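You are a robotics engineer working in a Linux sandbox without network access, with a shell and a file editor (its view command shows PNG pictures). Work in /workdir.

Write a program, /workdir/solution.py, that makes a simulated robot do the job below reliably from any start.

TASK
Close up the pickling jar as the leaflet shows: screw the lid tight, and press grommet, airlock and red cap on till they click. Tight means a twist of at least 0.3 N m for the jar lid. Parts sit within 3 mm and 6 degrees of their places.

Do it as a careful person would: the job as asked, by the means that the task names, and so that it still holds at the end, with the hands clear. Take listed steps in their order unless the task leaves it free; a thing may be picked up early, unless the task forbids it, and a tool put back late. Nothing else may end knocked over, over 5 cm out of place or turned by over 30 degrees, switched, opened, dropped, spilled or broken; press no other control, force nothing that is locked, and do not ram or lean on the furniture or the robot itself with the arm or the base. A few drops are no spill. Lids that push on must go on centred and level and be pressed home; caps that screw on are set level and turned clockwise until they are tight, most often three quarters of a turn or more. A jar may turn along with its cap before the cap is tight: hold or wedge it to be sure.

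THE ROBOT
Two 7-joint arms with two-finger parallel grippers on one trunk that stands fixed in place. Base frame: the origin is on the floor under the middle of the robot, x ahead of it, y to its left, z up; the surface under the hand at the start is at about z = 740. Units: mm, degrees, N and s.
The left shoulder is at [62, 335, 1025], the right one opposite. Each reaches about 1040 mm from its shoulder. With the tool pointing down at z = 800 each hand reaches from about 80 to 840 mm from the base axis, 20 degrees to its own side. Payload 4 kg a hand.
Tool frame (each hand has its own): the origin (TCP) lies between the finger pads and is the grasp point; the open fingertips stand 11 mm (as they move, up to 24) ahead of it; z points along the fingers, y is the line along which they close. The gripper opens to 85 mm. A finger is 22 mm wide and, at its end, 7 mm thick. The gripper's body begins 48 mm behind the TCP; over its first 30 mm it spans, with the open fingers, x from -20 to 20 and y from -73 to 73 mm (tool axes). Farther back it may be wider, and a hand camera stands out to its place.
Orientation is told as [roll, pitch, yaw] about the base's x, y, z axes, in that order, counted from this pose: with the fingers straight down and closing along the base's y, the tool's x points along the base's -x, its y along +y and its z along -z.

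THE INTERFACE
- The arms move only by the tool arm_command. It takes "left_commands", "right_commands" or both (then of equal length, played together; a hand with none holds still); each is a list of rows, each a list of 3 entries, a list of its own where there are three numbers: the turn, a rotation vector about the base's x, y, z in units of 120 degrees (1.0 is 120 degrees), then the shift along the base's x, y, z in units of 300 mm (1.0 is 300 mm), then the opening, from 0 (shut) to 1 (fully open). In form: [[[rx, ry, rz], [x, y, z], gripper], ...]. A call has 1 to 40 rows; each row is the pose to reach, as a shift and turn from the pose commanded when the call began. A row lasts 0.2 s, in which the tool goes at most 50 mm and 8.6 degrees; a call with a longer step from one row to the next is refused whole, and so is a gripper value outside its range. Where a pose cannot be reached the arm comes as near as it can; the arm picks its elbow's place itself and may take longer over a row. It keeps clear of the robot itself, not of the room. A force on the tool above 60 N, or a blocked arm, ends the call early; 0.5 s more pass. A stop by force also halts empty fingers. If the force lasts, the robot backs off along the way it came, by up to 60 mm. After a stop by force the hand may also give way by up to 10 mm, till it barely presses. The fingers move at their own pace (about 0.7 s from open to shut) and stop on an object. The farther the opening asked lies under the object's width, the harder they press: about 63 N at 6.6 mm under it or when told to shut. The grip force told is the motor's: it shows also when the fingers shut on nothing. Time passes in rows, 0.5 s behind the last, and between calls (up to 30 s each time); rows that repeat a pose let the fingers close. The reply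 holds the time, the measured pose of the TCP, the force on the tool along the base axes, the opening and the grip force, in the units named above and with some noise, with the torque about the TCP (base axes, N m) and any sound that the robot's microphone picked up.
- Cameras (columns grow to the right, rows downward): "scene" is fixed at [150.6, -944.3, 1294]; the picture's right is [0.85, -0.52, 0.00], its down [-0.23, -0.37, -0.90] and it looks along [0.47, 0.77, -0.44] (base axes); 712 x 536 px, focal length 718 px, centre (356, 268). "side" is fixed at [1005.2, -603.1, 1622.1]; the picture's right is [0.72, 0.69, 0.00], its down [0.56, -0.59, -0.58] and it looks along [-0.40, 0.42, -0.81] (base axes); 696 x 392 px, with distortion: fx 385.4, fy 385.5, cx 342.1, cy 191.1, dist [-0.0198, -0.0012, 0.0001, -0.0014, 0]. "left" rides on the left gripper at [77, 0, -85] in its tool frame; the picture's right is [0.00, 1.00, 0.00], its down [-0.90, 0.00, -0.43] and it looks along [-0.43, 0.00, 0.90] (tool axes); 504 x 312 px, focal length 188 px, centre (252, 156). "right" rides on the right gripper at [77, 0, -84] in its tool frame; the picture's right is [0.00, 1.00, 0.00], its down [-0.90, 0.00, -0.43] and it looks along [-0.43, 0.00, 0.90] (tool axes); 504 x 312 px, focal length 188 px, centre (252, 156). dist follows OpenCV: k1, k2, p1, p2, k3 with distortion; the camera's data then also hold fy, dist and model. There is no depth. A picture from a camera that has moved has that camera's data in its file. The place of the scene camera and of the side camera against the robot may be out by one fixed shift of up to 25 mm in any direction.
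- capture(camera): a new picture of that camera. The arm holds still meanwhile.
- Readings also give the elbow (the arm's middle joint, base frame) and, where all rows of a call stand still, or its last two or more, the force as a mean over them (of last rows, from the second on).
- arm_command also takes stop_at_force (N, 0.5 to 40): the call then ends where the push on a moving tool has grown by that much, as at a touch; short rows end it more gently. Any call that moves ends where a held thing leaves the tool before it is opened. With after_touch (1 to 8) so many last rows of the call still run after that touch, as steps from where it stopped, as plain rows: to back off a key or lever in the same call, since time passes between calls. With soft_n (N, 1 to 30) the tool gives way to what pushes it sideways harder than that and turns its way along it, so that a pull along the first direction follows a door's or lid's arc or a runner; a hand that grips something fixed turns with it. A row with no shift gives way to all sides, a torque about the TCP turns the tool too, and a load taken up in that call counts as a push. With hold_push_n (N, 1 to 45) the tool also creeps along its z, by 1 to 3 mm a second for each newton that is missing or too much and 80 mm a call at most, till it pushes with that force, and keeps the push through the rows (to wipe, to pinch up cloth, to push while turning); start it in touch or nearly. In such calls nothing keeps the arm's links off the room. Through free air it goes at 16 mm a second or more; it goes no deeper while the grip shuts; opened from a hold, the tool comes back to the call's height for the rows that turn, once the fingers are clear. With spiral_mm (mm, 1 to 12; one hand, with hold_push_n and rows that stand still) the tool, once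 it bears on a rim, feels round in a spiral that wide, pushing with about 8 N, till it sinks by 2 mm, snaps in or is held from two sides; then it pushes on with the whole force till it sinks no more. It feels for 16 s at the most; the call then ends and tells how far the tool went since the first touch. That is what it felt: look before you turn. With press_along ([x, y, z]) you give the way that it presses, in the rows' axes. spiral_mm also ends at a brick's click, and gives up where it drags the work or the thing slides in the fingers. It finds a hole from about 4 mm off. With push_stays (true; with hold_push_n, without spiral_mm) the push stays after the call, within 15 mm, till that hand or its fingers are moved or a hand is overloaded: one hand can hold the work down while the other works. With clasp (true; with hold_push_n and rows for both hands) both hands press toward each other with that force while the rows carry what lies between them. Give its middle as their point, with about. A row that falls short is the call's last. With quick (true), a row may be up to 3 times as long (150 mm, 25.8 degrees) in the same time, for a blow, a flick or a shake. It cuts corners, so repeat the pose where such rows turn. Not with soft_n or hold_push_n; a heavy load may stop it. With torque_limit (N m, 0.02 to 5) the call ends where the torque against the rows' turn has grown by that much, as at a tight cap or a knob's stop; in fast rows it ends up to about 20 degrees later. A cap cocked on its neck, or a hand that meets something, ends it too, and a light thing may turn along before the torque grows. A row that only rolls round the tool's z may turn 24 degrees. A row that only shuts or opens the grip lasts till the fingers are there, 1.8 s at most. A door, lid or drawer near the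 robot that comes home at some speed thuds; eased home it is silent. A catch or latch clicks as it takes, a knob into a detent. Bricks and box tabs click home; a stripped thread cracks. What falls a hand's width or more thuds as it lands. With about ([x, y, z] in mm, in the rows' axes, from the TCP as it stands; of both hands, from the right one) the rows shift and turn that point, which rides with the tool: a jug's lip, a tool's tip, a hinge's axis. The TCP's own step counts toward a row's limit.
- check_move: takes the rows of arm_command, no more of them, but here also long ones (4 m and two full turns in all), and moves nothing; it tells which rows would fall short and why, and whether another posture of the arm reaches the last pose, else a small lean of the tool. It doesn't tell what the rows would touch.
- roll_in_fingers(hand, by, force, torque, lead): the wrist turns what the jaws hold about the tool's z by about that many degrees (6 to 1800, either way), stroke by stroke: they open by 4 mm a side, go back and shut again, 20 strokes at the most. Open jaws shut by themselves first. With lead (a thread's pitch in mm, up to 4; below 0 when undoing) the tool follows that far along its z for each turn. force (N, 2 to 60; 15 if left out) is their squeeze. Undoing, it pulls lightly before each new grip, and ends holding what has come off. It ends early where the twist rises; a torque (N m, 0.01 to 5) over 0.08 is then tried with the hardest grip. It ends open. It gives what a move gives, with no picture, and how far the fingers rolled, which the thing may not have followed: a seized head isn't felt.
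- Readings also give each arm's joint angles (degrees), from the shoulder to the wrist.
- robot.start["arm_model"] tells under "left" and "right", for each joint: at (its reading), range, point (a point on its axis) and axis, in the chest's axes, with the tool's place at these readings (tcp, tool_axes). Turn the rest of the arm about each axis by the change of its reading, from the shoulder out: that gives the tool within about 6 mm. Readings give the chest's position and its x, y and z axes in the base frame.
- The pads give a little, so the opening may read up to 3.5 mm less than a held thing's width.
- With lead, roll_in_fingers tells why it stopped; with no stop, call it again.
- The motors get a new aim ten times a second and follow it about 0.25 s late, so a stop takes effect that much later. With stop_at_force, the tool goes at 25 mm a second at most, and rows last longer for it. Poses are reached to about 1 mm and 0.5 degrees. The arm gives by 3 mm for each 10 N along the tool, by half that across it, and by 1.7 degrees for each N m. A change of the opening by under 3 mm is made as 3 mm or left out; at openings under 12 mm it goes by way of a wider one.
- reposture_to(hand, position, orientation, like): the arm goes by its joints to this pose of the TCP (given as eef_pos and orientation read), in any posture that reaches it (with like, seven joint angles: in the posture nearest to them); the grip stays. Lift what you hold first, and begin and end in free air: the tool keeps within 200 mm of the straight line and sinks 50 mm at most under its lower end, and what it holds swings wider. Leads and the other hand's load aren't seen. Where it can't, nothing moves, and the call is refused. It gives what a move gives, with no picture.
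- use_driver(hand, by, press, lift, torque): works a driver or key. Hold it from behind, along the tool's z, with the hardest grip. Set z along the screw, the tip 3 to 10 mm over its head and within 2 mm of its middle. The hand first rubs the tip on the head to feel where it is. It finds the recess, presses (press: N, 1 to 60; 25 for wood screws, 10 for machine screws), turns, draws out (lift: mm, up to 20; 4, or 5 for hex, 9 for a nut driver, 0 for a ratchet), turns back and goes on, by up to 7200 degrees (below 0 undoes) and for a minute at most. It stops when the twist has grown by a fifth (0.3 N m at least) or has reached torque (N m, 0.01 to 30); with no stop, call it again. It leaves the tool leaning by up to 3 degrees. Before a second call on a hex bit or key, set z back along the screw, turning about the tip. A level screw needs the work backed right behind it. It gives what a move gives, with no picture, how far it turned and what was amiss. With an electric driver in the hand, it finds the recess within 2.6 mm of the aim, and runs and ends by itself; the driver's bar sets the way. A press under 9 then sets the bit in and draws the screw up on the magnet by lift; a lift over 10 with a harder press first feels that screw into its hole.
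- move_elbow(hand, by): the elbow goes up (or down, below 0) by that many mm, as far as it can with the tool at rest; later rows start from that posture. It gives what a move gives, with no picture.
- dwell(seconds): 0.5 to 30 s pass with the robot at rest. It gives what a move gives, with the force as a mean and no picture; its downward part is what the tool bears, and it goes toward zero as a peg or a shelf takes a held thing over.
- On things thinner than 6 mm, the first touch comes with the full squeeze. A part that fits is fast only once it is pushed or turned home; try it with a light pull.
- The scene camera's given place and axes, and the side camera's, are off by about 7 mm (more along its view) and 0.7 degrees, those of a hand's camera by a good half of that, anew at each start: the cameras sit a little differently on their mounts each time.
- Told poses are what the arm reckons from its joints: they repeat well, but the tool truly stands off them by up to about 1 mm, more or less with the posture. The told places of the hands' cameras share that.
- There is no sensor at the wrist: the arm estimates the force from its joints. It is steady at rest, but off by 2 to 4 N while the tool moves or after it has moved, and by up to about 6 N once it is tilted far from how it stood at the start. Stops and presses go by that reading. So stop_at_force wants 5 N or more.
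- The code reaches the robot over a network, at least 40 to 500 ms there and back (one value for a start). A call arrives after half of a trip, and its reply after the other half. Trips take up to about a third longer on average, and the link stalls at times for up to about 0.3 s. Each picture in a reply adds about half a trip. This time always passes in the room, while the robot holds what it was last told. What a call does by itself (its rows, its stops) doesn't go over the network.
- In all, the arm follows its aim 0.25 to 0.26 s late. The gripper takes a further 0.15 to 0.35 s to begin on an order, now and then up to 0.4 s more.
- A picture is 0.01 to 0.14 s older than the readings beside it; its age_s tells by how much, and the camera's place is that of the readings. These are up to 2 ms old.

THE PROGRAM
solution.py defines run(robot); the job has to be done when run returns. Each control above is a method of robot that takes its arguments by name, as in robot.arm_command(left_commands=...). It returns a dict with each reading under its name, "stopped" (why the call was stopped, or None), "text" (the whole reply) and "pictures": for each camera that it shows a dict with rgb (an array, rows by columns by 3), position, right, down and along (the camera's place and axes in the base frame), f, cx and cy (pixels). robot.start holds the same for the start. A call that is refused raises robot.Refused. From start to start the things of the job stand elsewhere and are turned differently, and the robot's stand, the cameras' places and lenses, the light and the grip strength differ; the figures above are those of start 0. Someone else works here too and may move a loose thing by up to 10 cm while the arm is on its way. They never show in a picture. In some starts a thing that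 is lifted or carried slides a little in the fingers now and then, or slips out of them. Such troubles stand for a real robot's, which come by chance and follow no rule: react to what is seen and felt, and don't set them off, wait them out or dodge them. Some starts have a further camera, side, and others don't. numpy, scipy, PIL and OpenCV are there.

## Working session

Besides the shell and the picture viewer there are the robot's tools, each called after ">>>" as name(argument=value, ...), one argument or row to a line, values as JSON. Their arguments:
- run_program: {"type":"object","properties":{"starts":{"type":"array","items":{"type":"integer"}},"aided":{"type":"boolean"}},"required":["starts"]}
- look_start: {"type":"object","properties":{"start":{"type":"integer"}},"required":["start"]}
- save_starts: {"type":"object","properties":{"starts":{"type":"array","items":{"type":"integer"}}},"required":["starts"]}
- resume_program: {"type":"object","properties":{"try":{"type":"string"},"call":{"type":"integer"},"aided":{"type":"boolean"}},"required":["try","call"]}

Start 0 reads:
time_s: 0.0
left_eef_pos: [454.0, 72.4, 1065.2]
left_orientation: [0.0, 0.0, 0.0]
left_contact_force: [0.0, 0.0, 0.0]
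left_torque: [0.01, 0.01, 0.0]
left_grip_width: 85.3
left_grip_force: 0.2
left_joint angles: [20.3, 23.7, -20.1, 74.5, 8.0, 83.2, 140.2]
left_elbow: [217.9, 277.0, 1411.1]
right_eef_pos: [507.1, -369.2, 1022.0]
right_orientation: [-0.1, 0.0, 0.1]
right_contact_force: [0.0, 0.0, 0.1]
right_torque: [0.01, 0.01, 0.01]
right_grip_width: 85.3
right_grip_force: 0.0
right_joint angles: [29.6, 25.7, 53.1, 87.2, -20.8, 77.5, -154.7]
right_elbow: [226.9, -244.0, 1402.1]
chest position: [0.1, -0.1, 1024.7]
chest axes: [[1.0, 0.0, 0.0], [0.0, 1.0, 0.0], [0.0, 0.0, 1.0]]
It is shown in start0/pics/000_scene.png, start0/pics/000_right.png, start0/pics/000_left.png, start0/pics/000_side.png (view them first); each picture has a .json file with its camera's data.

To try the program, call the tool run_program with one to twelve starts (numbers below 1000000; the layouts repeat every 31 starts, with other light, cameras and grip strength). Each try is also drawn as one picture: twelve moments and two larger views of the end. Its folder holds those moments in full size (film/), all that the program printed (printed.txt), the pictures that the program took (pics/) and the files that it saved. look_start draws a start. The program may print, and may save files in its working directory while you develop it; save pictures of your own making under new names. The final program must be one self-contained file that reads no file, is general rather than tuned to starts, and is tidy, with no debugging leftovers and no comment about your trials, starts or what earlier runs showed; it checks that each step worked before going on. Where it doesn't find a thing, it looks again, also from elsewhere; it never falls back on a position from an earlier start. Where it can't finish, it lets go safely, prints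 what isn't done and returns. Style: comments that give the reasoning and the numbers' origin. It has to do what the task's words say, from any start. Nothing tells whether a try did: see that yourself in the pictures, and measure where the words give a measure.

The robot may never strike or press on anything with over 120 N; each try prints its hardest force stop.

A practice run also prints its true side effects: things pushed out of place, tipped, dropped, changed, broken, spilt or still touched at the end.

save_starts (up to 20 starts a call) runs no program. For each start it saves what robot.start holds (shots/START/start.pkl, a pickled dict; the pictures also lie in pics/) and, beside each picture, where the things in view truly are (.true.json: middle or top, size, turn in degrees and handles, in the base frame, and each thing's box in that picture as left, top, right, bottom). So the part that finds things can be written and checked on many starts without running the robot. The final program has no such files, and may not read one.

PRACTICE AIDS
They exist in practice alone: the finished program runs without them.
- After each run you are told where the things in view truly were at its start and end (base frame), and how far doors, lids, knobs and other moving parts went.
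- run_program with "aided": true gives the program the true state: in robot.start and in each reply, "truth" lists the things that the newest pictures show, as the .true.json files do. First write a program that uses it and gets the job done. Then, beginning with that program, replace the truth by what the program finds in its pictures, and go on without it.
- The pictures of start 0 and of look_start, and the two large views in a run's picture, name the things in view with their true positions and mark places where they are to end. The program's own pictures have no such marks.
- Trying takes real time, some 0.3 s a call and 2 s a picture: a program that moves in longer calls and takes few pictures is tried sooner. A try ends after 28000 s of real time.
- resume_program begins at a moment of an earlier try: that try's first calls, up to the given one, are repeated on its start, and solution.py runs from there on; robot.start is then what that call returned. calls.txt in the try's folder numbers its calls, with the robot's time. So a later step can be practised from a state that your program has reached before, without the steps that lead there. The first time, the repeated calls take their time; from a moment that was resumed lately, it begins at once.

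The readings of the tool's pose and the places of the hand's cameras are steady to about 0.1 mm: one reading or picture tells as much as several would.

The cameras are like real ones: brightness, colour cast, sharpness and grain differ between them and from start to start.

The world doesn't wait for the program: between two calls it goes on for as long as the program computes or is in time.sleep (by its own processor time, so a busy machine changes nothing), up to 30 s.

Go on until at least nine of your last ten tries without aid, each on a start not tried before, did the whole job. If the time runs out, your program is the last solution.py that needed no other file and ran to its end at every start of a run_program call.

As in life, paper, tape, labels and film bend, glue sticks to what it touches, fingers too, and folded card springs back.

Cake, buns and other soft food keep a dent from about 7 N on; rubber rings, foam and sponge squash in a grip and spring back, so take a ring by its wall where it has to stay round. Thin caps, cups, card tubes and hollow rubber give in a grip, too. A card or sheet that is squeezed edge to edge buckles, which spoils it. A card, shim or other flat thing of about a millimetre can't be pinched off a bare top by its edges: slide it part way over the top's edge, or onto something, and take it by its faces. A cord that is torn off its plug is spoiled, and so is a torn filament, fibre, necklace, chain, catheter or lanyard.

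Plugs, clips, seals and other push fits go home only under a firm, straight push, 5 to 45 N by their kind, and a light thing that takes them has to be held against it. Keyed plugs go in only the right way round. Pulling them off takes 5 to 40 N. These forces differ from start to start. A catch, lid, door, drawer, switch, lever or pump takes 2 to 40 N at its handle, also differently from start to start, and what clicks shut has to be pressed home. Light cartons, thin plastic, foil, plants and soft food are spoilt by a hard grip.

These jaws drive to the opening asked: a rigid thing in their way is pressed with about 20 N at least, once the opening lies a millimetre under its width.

```bash
cd /workdir; ls -laR . | head -50; cat start0/pics/*.json; nproc; free -g; python3 -V
```

```text
.:
total 16
drwxr-xr-x  4 agent agent 4096 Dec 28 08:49 .
drwxr-xr-x 22 root  root  4096 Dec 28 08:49 ..
drwxr-xr-x  2 agent agent 4096 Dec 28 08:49 pics
drwxr-xr-x  3 agent agent 4096 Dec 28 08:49 start0

./pics:
total 8
drwxr-xr-x 2 agent agent 4096 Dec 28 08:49 .
drwxr-xr-x 4 agent agent 4096 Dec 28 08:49 ..

./start0:
total 12
drwxr-xr-x 3 agent agent 4096 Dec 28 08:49 .
drwxr-xr-x 4 agent agent 4096 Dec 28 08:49 ..
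drwxr-xr-x 2 agent agent 4096 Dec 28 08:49 pics

./start0/pics:
total 1560
drwxr-xr-x 2 agent agent   4096 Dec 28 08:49 .
drwxr-xr-x 3 agent agent   4096 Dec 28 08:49 ..
-rw-r--r-- 1 agent agent    193 Jan  1  1970 000_left.json
-rw-r--r-- 1 agent agent 266547 Jan  1  1970 000_left.png
-rw-r--r-- 1 agent agent    193 Jan  1  1970 000_right.json
-rw-r--r-- 1 agent agent 252407 Jan  1  1970 000_right.png
-rw-r--r-- 1 agent agent    197 Jan  1  1970 000_scene.json
-rw-r--r-- 1 agent agent 618605 Jan  1  1970 000_scene.png
-rw-r--r-- 1 agent agent    276 Jan  1  1970 000_side.json
-rw-r--r-- 1 agent agent 421897 Jan  1  1970 000_side.png
{"position": [377.0, 72.0, 1149.9], "right": [-0.0003, 1.0, 0.0016], "down": [0.9027, -0.0004, 0.4302], "along": [0.4302, 0.0016, -0.9027], "f": 187.5, "cx": 252.0, "cy": 156.0, "age_s": 0.035}{"position": [429.2, -370.0, 1106.8], "right": [-0.0012, 1.0, 0.0004], "down": [0.9024, 0.001, 0.4309], "along": [0.4309, 0.0009, -0.9024], "f": 187.5, "cx": 252.0, "cy": 156.0, "age_s": 0.044}{"position": [150.6, -944.3, 1294.0], "right": [0.8536, -0.5209, 0.0], "down": [-0.2271, -0.3722, -0.8999], "along": [0.4688, 0.7682, -0.4361], "f": 717.6, "cx": 356.0, "cy": 268.0, "age_s": 0.101}{"position": [1005.2, -603.1, 1622.1], "right": [0.7239, 0.6899, 0.0], "down": [0.5611, -0.5887, -0.5818], "along": [-0.4014, 0.4212, -0.8133], "f": 385.4, "cx": 342.1, "cy": 191.1, "fy": 385.5, "dist": [-0.0198, -0.0012, 0.0001, -0.0014, 0], "model": "radial", "age_s": 0.12}2
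               total        used        free      shared  buff/cache   available
Mem:               3           0           3           0           0           3
Swap:              0           0           0
Python 3.13.15
```

View /workdir/start0/pics/000_scene.png

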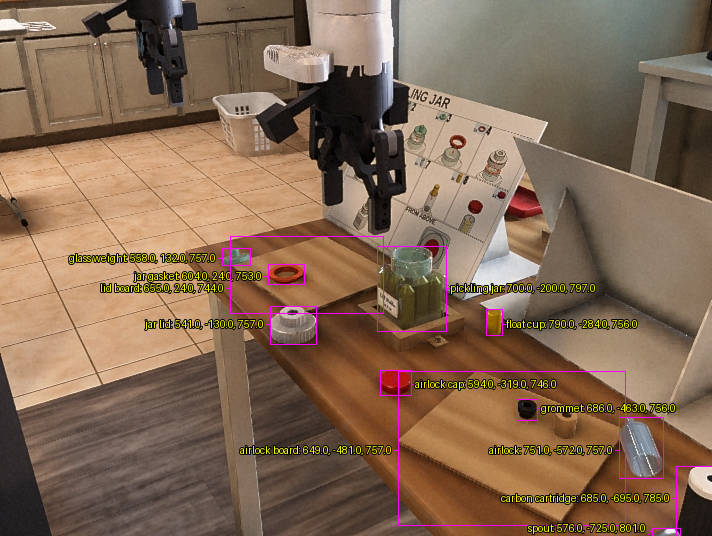

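View /workdir/start0/pics/000_right.png

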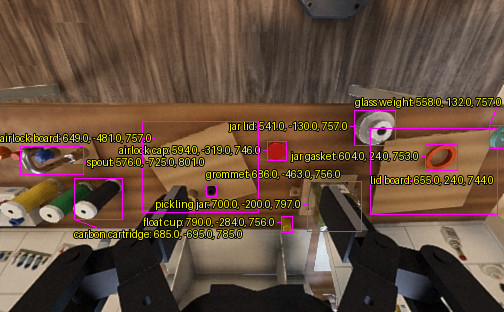

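View /workdir/start0/pics/000_left.png

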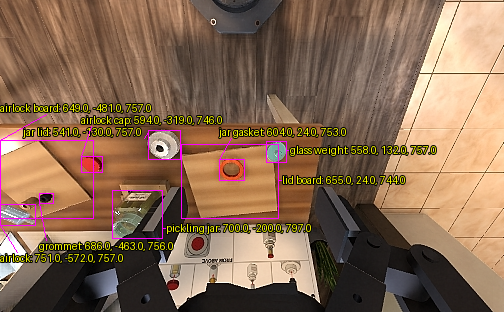

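View /workdir/start0/pics/000_side.png

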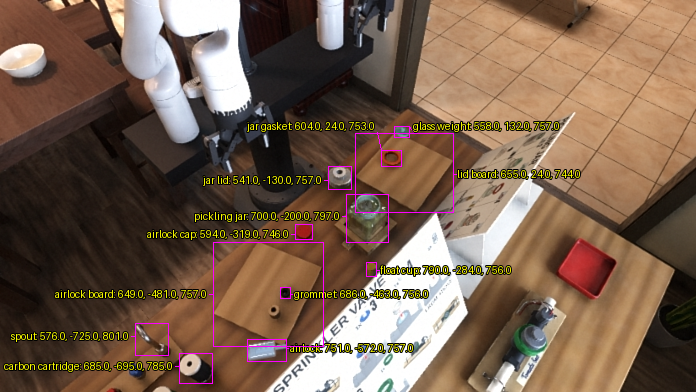

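>>> save_starts(
  starts=[0,1,2,3,4,5,6,7,8,9,10,11,12,13,14,15,16,17,18,19],
)

```text
shots/0: start.pkl, pics/000_scene.true.json, pics/000_right.true.json, pics/000_left.true.json, pics/000_side.true.json
shots/1: start.pkl, pics/000_scene.true.json, pics/000_right.true.json, pics/000_left.true.json, pics/000_side.true.json
shots/2: start.pkl, pics/000_scene.true.json, pics/000_right.true.json, pics/000_left.true.json, pics/000_side.true.json
shots/3: start.pkl, pics/000_scene.true.json, pics/000_right.true.json, pics/000_left.true.json, pics/000_side.true.json
shots/4: start.pkl, pics/000_scene.true.json, pics/000_right.true.json, pics/000_left.true.json, pics/000_side.true.json
shots/5: start.pkl, pics/000_scene.true.json, pics/000_right.true.json, pics/000_left.true.json, pics/000_side.true.json
shots/6: start.pkl, pics/000_scene.true.json, pics/000_right.true.json, pics/000_left.true.json, pics/000_side.true.json
shots/7: start.pkl, pics/000_scene.true.json, pics/000_right.true.json, pics/000_left.true.json, pics/000_side.true.json
shots/8: start.pkl, pics/000_scene.true.json, pics/000_right.true.json, pics/000_left.true.json, pics/000_side.true.json
shots/9: start.pkl, pics/000_scene.true.json, pics/000_right.true.json, pics/000_left.true.json, pics/000_side.true.json
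shots/10: start.pkl, pics/000_scene.true.json, pics/000_right.true.json, pics/000_left.true.json, pics/000_side.true.json
shots/11: start.pkl, pics/000_scene.true.json, pics/000_right.true.json, pics/000_left.true.json, pics/000_side.true.json
shots/12: start.pkl, pics/000_scene.true.json, pics/000_right.true.json, pics/000_left.true.json, pics/000_side.true.json
shots/13: start.pkl, pics/000_scene.true.json, pics/000_right.true.json, pics/000_left.true.json, pics/000_side.true.json
shots/14: start.pkl, pics/000_scene.true.json, pics/000_right.true.json, pics/000_left.true.json, pics/000_side.true.json
shots/15: start.pkl, pics/000_scene.true.json, pics/000_right.true.json, pics/000_left.true.json, pics/000_side.true.json
shots/16: start.pkl, pics/000_scene.true.json, pics/000_right.true.json, pics/000_left.true.json, pics/000_side.true.json
shots/17: start.pkl, pics/000_scene.true.json, pics/000_right.true.json, pics/000_left.true.json, pics/000_side.true.json
shots/18: start.pkl, pics/000_scene.true.json, pics/000_right.true.json, pics/000_left.true.json, pics/000_side.true.json
shots/19: start.pkl, pics/000_scene.true.json, pics/000_right.true.json, pics/000_left.true.json, pics/000_side.true.json
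```

>>> look_start(
  start=1,
)

```text
time_s: 0.0
left_eef_pos: [375.2, 25.2, 1122.6]
left_orientation: [0.0, 0.0, 0.0]
left_contact_force: [0.0, 0.2, 0.7]
left_torque: [-0.01, 0.0, 0.01]
left_grip_width: 85.2
left_grip_force: 0.0
left_joint angles: [42.2, 17.2, -2.4, 71.9, 0.8, 90.9, 135.5]
left_elbow: [156.0, 249.8, 1426.9]
right_eef_pos: [497.6, -350.8, 1053.9]
right_orientation: [0.0, -0.1, 0.0]
right_contact_force: [0.0, 0.0, 0.1]
right_torque: [0.0, 0.01, 0.0]
right_grip_width: 85.2
right_grip_force: 0.0
right_joint angles: [40.2, 27.5, 68.4, 85.0, -25.6, 84.6, -151.8]
right_elbow: [219.0, -208.1, 1394.9]
chest position: [-0.0, -0.0, 1024.9]
chest axes: [[1.0, -0.0004, 0.0], [0.0004, 1.0, 0.0], [0.0, 0.0, 1.0]]
pictures: runs/002_start1/pics/000_scene.png, runs/002_start1/pics/000_right.png, runs/002_start1/pics/000_left.png, runs/002_start1/pics/000_side.png
```

```bash
cd /workdir; ls shots/0 shots/0/pics; cat shots/0/pics/000_scene.true.json; echo; python3 -c "
import pickle
d=pickle.load(open('shots/0/start.pkl','rb'))
for k,v in d.items():
    if k=='pictures':
        for c,p in v.items(): print(c,{a:(b if a!='rgb' else b.shape) for a,b in p.items()})
    else: print(k,':',v)
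"
```

```text
shots/0:
pics
start.pkl

shots/0/pics:
000_left.json
000_left.png
000_left.true.json
000_right.json
000_right.png
000_right.true.json
000_scene.json
000_scene.png
000_scene.true.json
000_side.json
000_side.png
000_side.true.json
{"time_s": 0.0, "things": [{"name": "glass weight", "centre": [558.0, 132.0, 757.0], "size": [49.0, 49.0, 22.0], "yaw": -83.0, "tilt": 16, "foot_top_z": [739.0, 775.0], "box": [222, 248, 250, 265]}, {"name": "jar gasket", "centre": [604.0, 24.0, 753.0], "size": [58.0, 58.0, 10.0], "yaw": -100.0, "tilt": 0, "foot_top_z": [748.0, 758.0], "box": [268, 264, 304, 284]}, {"name": "float cup", "centre": [790.0, -284.0, 756.0], "size": [21.0, 21.0, 33.0], "yaw": -157.0, "tilt": 0, "foot_top_z": [740.0, 773.0], "box": [486, 309, 502, 335]}, {"name": "jar lid", "centre": [541.0, -130.0, 757.0], "size": [67.0, 67.0, 34.0], "yaw": 109.0, "tilt": 0, "foot_top_z": [740.0, 774.0], "box": [270, 306, 316, 344]}, {"name": "grommet", "centre": [686.0, -463.0, 756.0], "size": [23.0, 22.0, 17.0], "yaw": 171.0, "tilt": 0, "foot_top_z": [748.0, 765.0], "box": [517, 399, 537, 420]}, {"name": "airlock", "centre": [751.0, -572.0, 757.0], "size": [34.0, 34.0, 79.0], "yaw": -16.0, "tilt": 90, "foot_top_z": [740.0, 774.0], "box": [619, 417, 663, 478]}, {"name": "airlock cap", "centre": [594.0, -319.0, 746.0], "size": [41.0, 41.0, 11.0], "yaw": -33.0, "tilt": 0, "foot_top_z": [740.0, 751.0], "box": [380, 370, 411, 395]}, {"name": "airlock board", "centre": [649.0, -481.0, 757.0], "size": [200.0, 180.0, 34.0], "yaw": -70.0, "tilt": 0, "foot_top_z": [740.0, 774.0], "box": [398, 371, 625, 525]}, {"name": "pickling jar", "centre": [700.0, -200.0, 797.0], "size": [80.0, 80.0, 115.0], "yaw": -90.0, "tilt": 0, "foot_top_z": [740.0, 855.0], "box": [377, 246, 446, 331]},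 {"name": "lid board", "centre": [655.0, 24.0, 744.0], "size": [220.0, 200.0, 8.0], "yaw": -83.0, "tilt": 0, "foot_top_z": [740.0, 748.0], "box": [230, 236, 383, 313]}, {"name": "spout", "centre": [576.0, -725.0, 801.0], "size": [19.0, 53.0, 106.0], "yaw": -90.0, "tilt": 3, "foot_top_z": [747.0, 855.0], "box": [652, 528, 680, 536]}, {"name": "carbon cartridge", "centre": [685.0, -695.0, 785.0], "size": [38.0, 38.0, 90.0], "yaw": -90.0, "tilt": 0, "foot_top_z": [740.0, 830.0], "box": [676, 466, 712, 536]}]}
stopped : None
text : time_s: 0.0
left_eef_pos: [454.0, 72.4, 1065.2]
left_orientation: [0.0, 0.0, 0.0]
left_contact_force: [0.0, 0.0, 0.0]
left_torque: [0.01, 0.01, 0.0]
left_grip_width: 85.3
left_grip_force: 0.2
left_joint angles: [20.3, 23.7, -20.1, 74.5, 8.0, 83.2, 140.2]
left_elbow: [217.9, 277.0, 1411.1]
right_eef_pos: [507.1, -369.2, 1022.0]
right_orientation: [-0.1, 0.0, 0.1]
right_contact_force: [0.0, 0.0, 0.1]
right_torque: [0.01, 0.01, 0.01]
right_grip_width: 85.3
right_grip_force: 0.0
right_joint angles: [29.6, 25.7, 53.1, 87.2, -20.8, 77.5, -154.7]
right_elbow: [226.9, -244.0, 1402.1]
chest position: [0.1, -0.1, 1024.7]
chest axes: [[1.0, 0.0, 0.0], [0.0, 1.0, 0.0], [0.0, 0.0, 1.0]]
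time_s : 0.0
left_eef_pos : [454.0, 72.4, 1065.2]
left_orientation : [0.0, 0.0, 0.0]
left_contact_force : [0.0, 0.0, 0.0]
left_torque : [0.01, 0.01, 0.0]
left_grip_width : 85.3
left_grip_force : 0.2
left_joint angles : [20.3, 23.7, -20.1, 74.5, 8.0, 83.2, 140.2]
left_elbow : [217.9, 277.0, 1411.1]
right_eef_pos : [507.1, -369.2, 1022.0]
right_orientation : [-0.1, 0.0, 0.1]
right_contact_force : [0.0, 0.0, 0.1]
right_torque : [0.01, 0.01, 0.01]
right_grip_width : 85.3
right_grip_force : 0.0
right_joint angles : [29.6, 25.7, 53.1, 87.2, -20.8, 77.5, -154.7]
right_elbow : [226.9, -244.0, 1402.1]
chest position : [0.1, -0.1, 1024.7]
chest axes : [[1.0, 0.0, 0.0], [0.0, 1.0, 0.0], [0.0, 0.0, 1.0]]
scene {'position': array([ 150.6, -944.3, 1294. ]), 'right': array([ 0.8536, -0.5209,  0.    ]), 'down': array([-0.2271, -0.3722, -0.8999]), 'along': array([ 0.4688,  0.7682, -0.4361]), 'f': 717.6, 'cx': 356.0, 'cy': 268.0, 'age_s': 0.101, 'rgb': (536, 712, 3)}
right {'position': array([ 429.2, -370. , 1106.8]), 'right': array([-1.2e-03,  1.0e+00,  4.0e-04]), 'down': array([0.9024, 0.001 , 0.4309]), 'along': array([ 4.309e-01,  9.000e-04, -9.024e-01]), 'f': 187.5, 'cx': 252.0, 'cy': 156.0, 'age_s': 0.044, 'rgb': (312, 504, 3)}
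left {'position': array([ 377. ,   72. , 1149.9]), 'right': array([-3.0e-04,  1.0e+00,  1.6e-03]), 'down': array([ 9.027e-01, -4.000e-04,  4.302e-01]), 'along': array([ 0.4302,  0.0016, -0.9027]), 'f': 187.5, 'cx': 252.0, 'cy': 156.0, 'age_s': 0.035, 'rgb': (312, 504, 3)}
side {'position': array([1005.2, -603.1, 1622.1]), 'right': array([0.7239, 0.6899, 0.    ]), 'down': array([ 0.5611, -0.5887, -0.5818]), 'along': array([-0.4014,  0.4212, -0.8133]), 'f': 385.4, 'cx': 342.1, 'cy': 191.1, 'fy': 385.5, 'dist': array([-0.0198, -0.0012,  0.0001, -0.0014,  0.    ]), 'model': 'radial', 'age_s': 0.12, 'rgb': (392, 696, 3)}
arm_model : {'left': {'at': [20.34, 23.66, -20.06, 74.5, 7.98, 83.2, 140.19], 'range': [[-175.0, 175.0], [-126.0, 126.0], [-175.0, 175.0], [2.0, 145.0], [-175.0, 175.0], [-117.0, 117.0], [-175.0, 175.0]], 'point': [[60.0, 330.0, -128.4], [61.9, 335.0, 0.0], [143.2, 311.7, 192.7], [218.4, 277.4, 386.3], [373.5, 140.0, 362.5], [454.2, 72.6, 349.9], [454.1, 72.5, 182.5]], 'axis': [[0.0, 0.0, -1.0], [0.3476, 0.9376, 0.0], [0.3762, -0.1395, 0.916], [0.6211, 0.7715, -0.1377], [0.763, -0.6354, -0.1184], [0.64, 0.7684, 0.0002], [0.0001, 0.0002, -1.0]], 'slides': [False, False, False, False, False, False, False], 'tcp': [454.1, 72.5, 40.4], 'tool_axes': [[-1.0, -0.0004, -0.0001], [-0.0004, 1.0, 0.0002], [0.0001, 0.0002, -1.0]]}, 'right': {'at': [29.63, 25.75, 53.06, 87.16, -20.8, 77.46, -154.71], 'range': [[-175.0, 175.0], [-126.0, 126.0], [-175.0, 175.0], [2.0, 145.0], [-175.0, 175.0], [-117.0, 117.0], [-175.0, 175.0]], 'point': [[60.0, -330.0, -128.4], [62.7, -334.7, 0.0], [145.2, -295.0, 189.5], [226.8, -244.3, 376.8], [413.0, -325.4, 329.5], [506.6, -369.3, 306.7], [506.8, -369.3, 139.2]], 'axis': [[0.0, 0.0, 1.0], [-0.4944, 0.8692, 0.0], [-0.3776, -0.2148, -0.9007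], [0.3287, 0.8783, -0.3472], [-0.8833, 0.416, 0.216], [0.4259, 0.9048, -0.0005], [-0.0008, 0.0009, 1.0]], 'slides': [False, False, False, False, False, False, False], 'tcp': [507.0, -369.4, -2.8], 'tool_axes': [[-1.0, -0.0014, -0.0008], [-0.0014, 1.0, -0.0009], [0.0008, -0.0009, -1.0]]}}
```

>>> save_starts(
  starts=[20,21,22,23,24,25,26,27,28,29,30],
)

```text
shots/20: start.pkl, pics/000_scene.true.json, pics/000_right.true.json, pics/000_left.true.json, pics/000_side.true.json
shots/21: start.pkl, pics/000_scene.true.json, pics/000_right.true.json, pics/000_left.true.json, pics/000_side.true.json
shots/22: start.pkl, pics/000_scene.true.json, pics/000_right.true.json, pics/000_left.true.json, pics/000_side.true.json
shots/23: start.pkl, pics/000_scene.true.json, pics/000_right.true.json, pics/000_left.true.json, pics/000_side.true.json
shots/24: start.pkl, pics/000_scene.true.json, pics/000_right.true.json, pics/000_left.true.json, pics/000_side.true.json
shots/25: start.pkl, pics/000_scene.true.json, pics/000_right.true.json, pics/000_left.true.json, pics/000_side.true.json
shots/26: start.pkl, pics/000_scene.true.json, pics/000_right.true.json, pics/000_left.true.json, pics/000_side.true.json
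shots/27: start.pkl, pics/000_scene.true.json, pics/000_right.true.json, pics/000_left.true.json, pics/000_side.true.json
shots/28: start.pkl, pics/000_scene.true.json, pics/000_right.true.json, pics/000_left.true.json, pics/000_side.true.json
shots/29: start.pkl, pics/000_scene.true.json, pics/000_right.true.json, pics/000_left.true.json, pics/000_side.true.json
shots/30: start.pkl, pics/000_scene.true.json, pics/000_right.true.json, pics/000_left.true.json, pics/000_side.true.json
```

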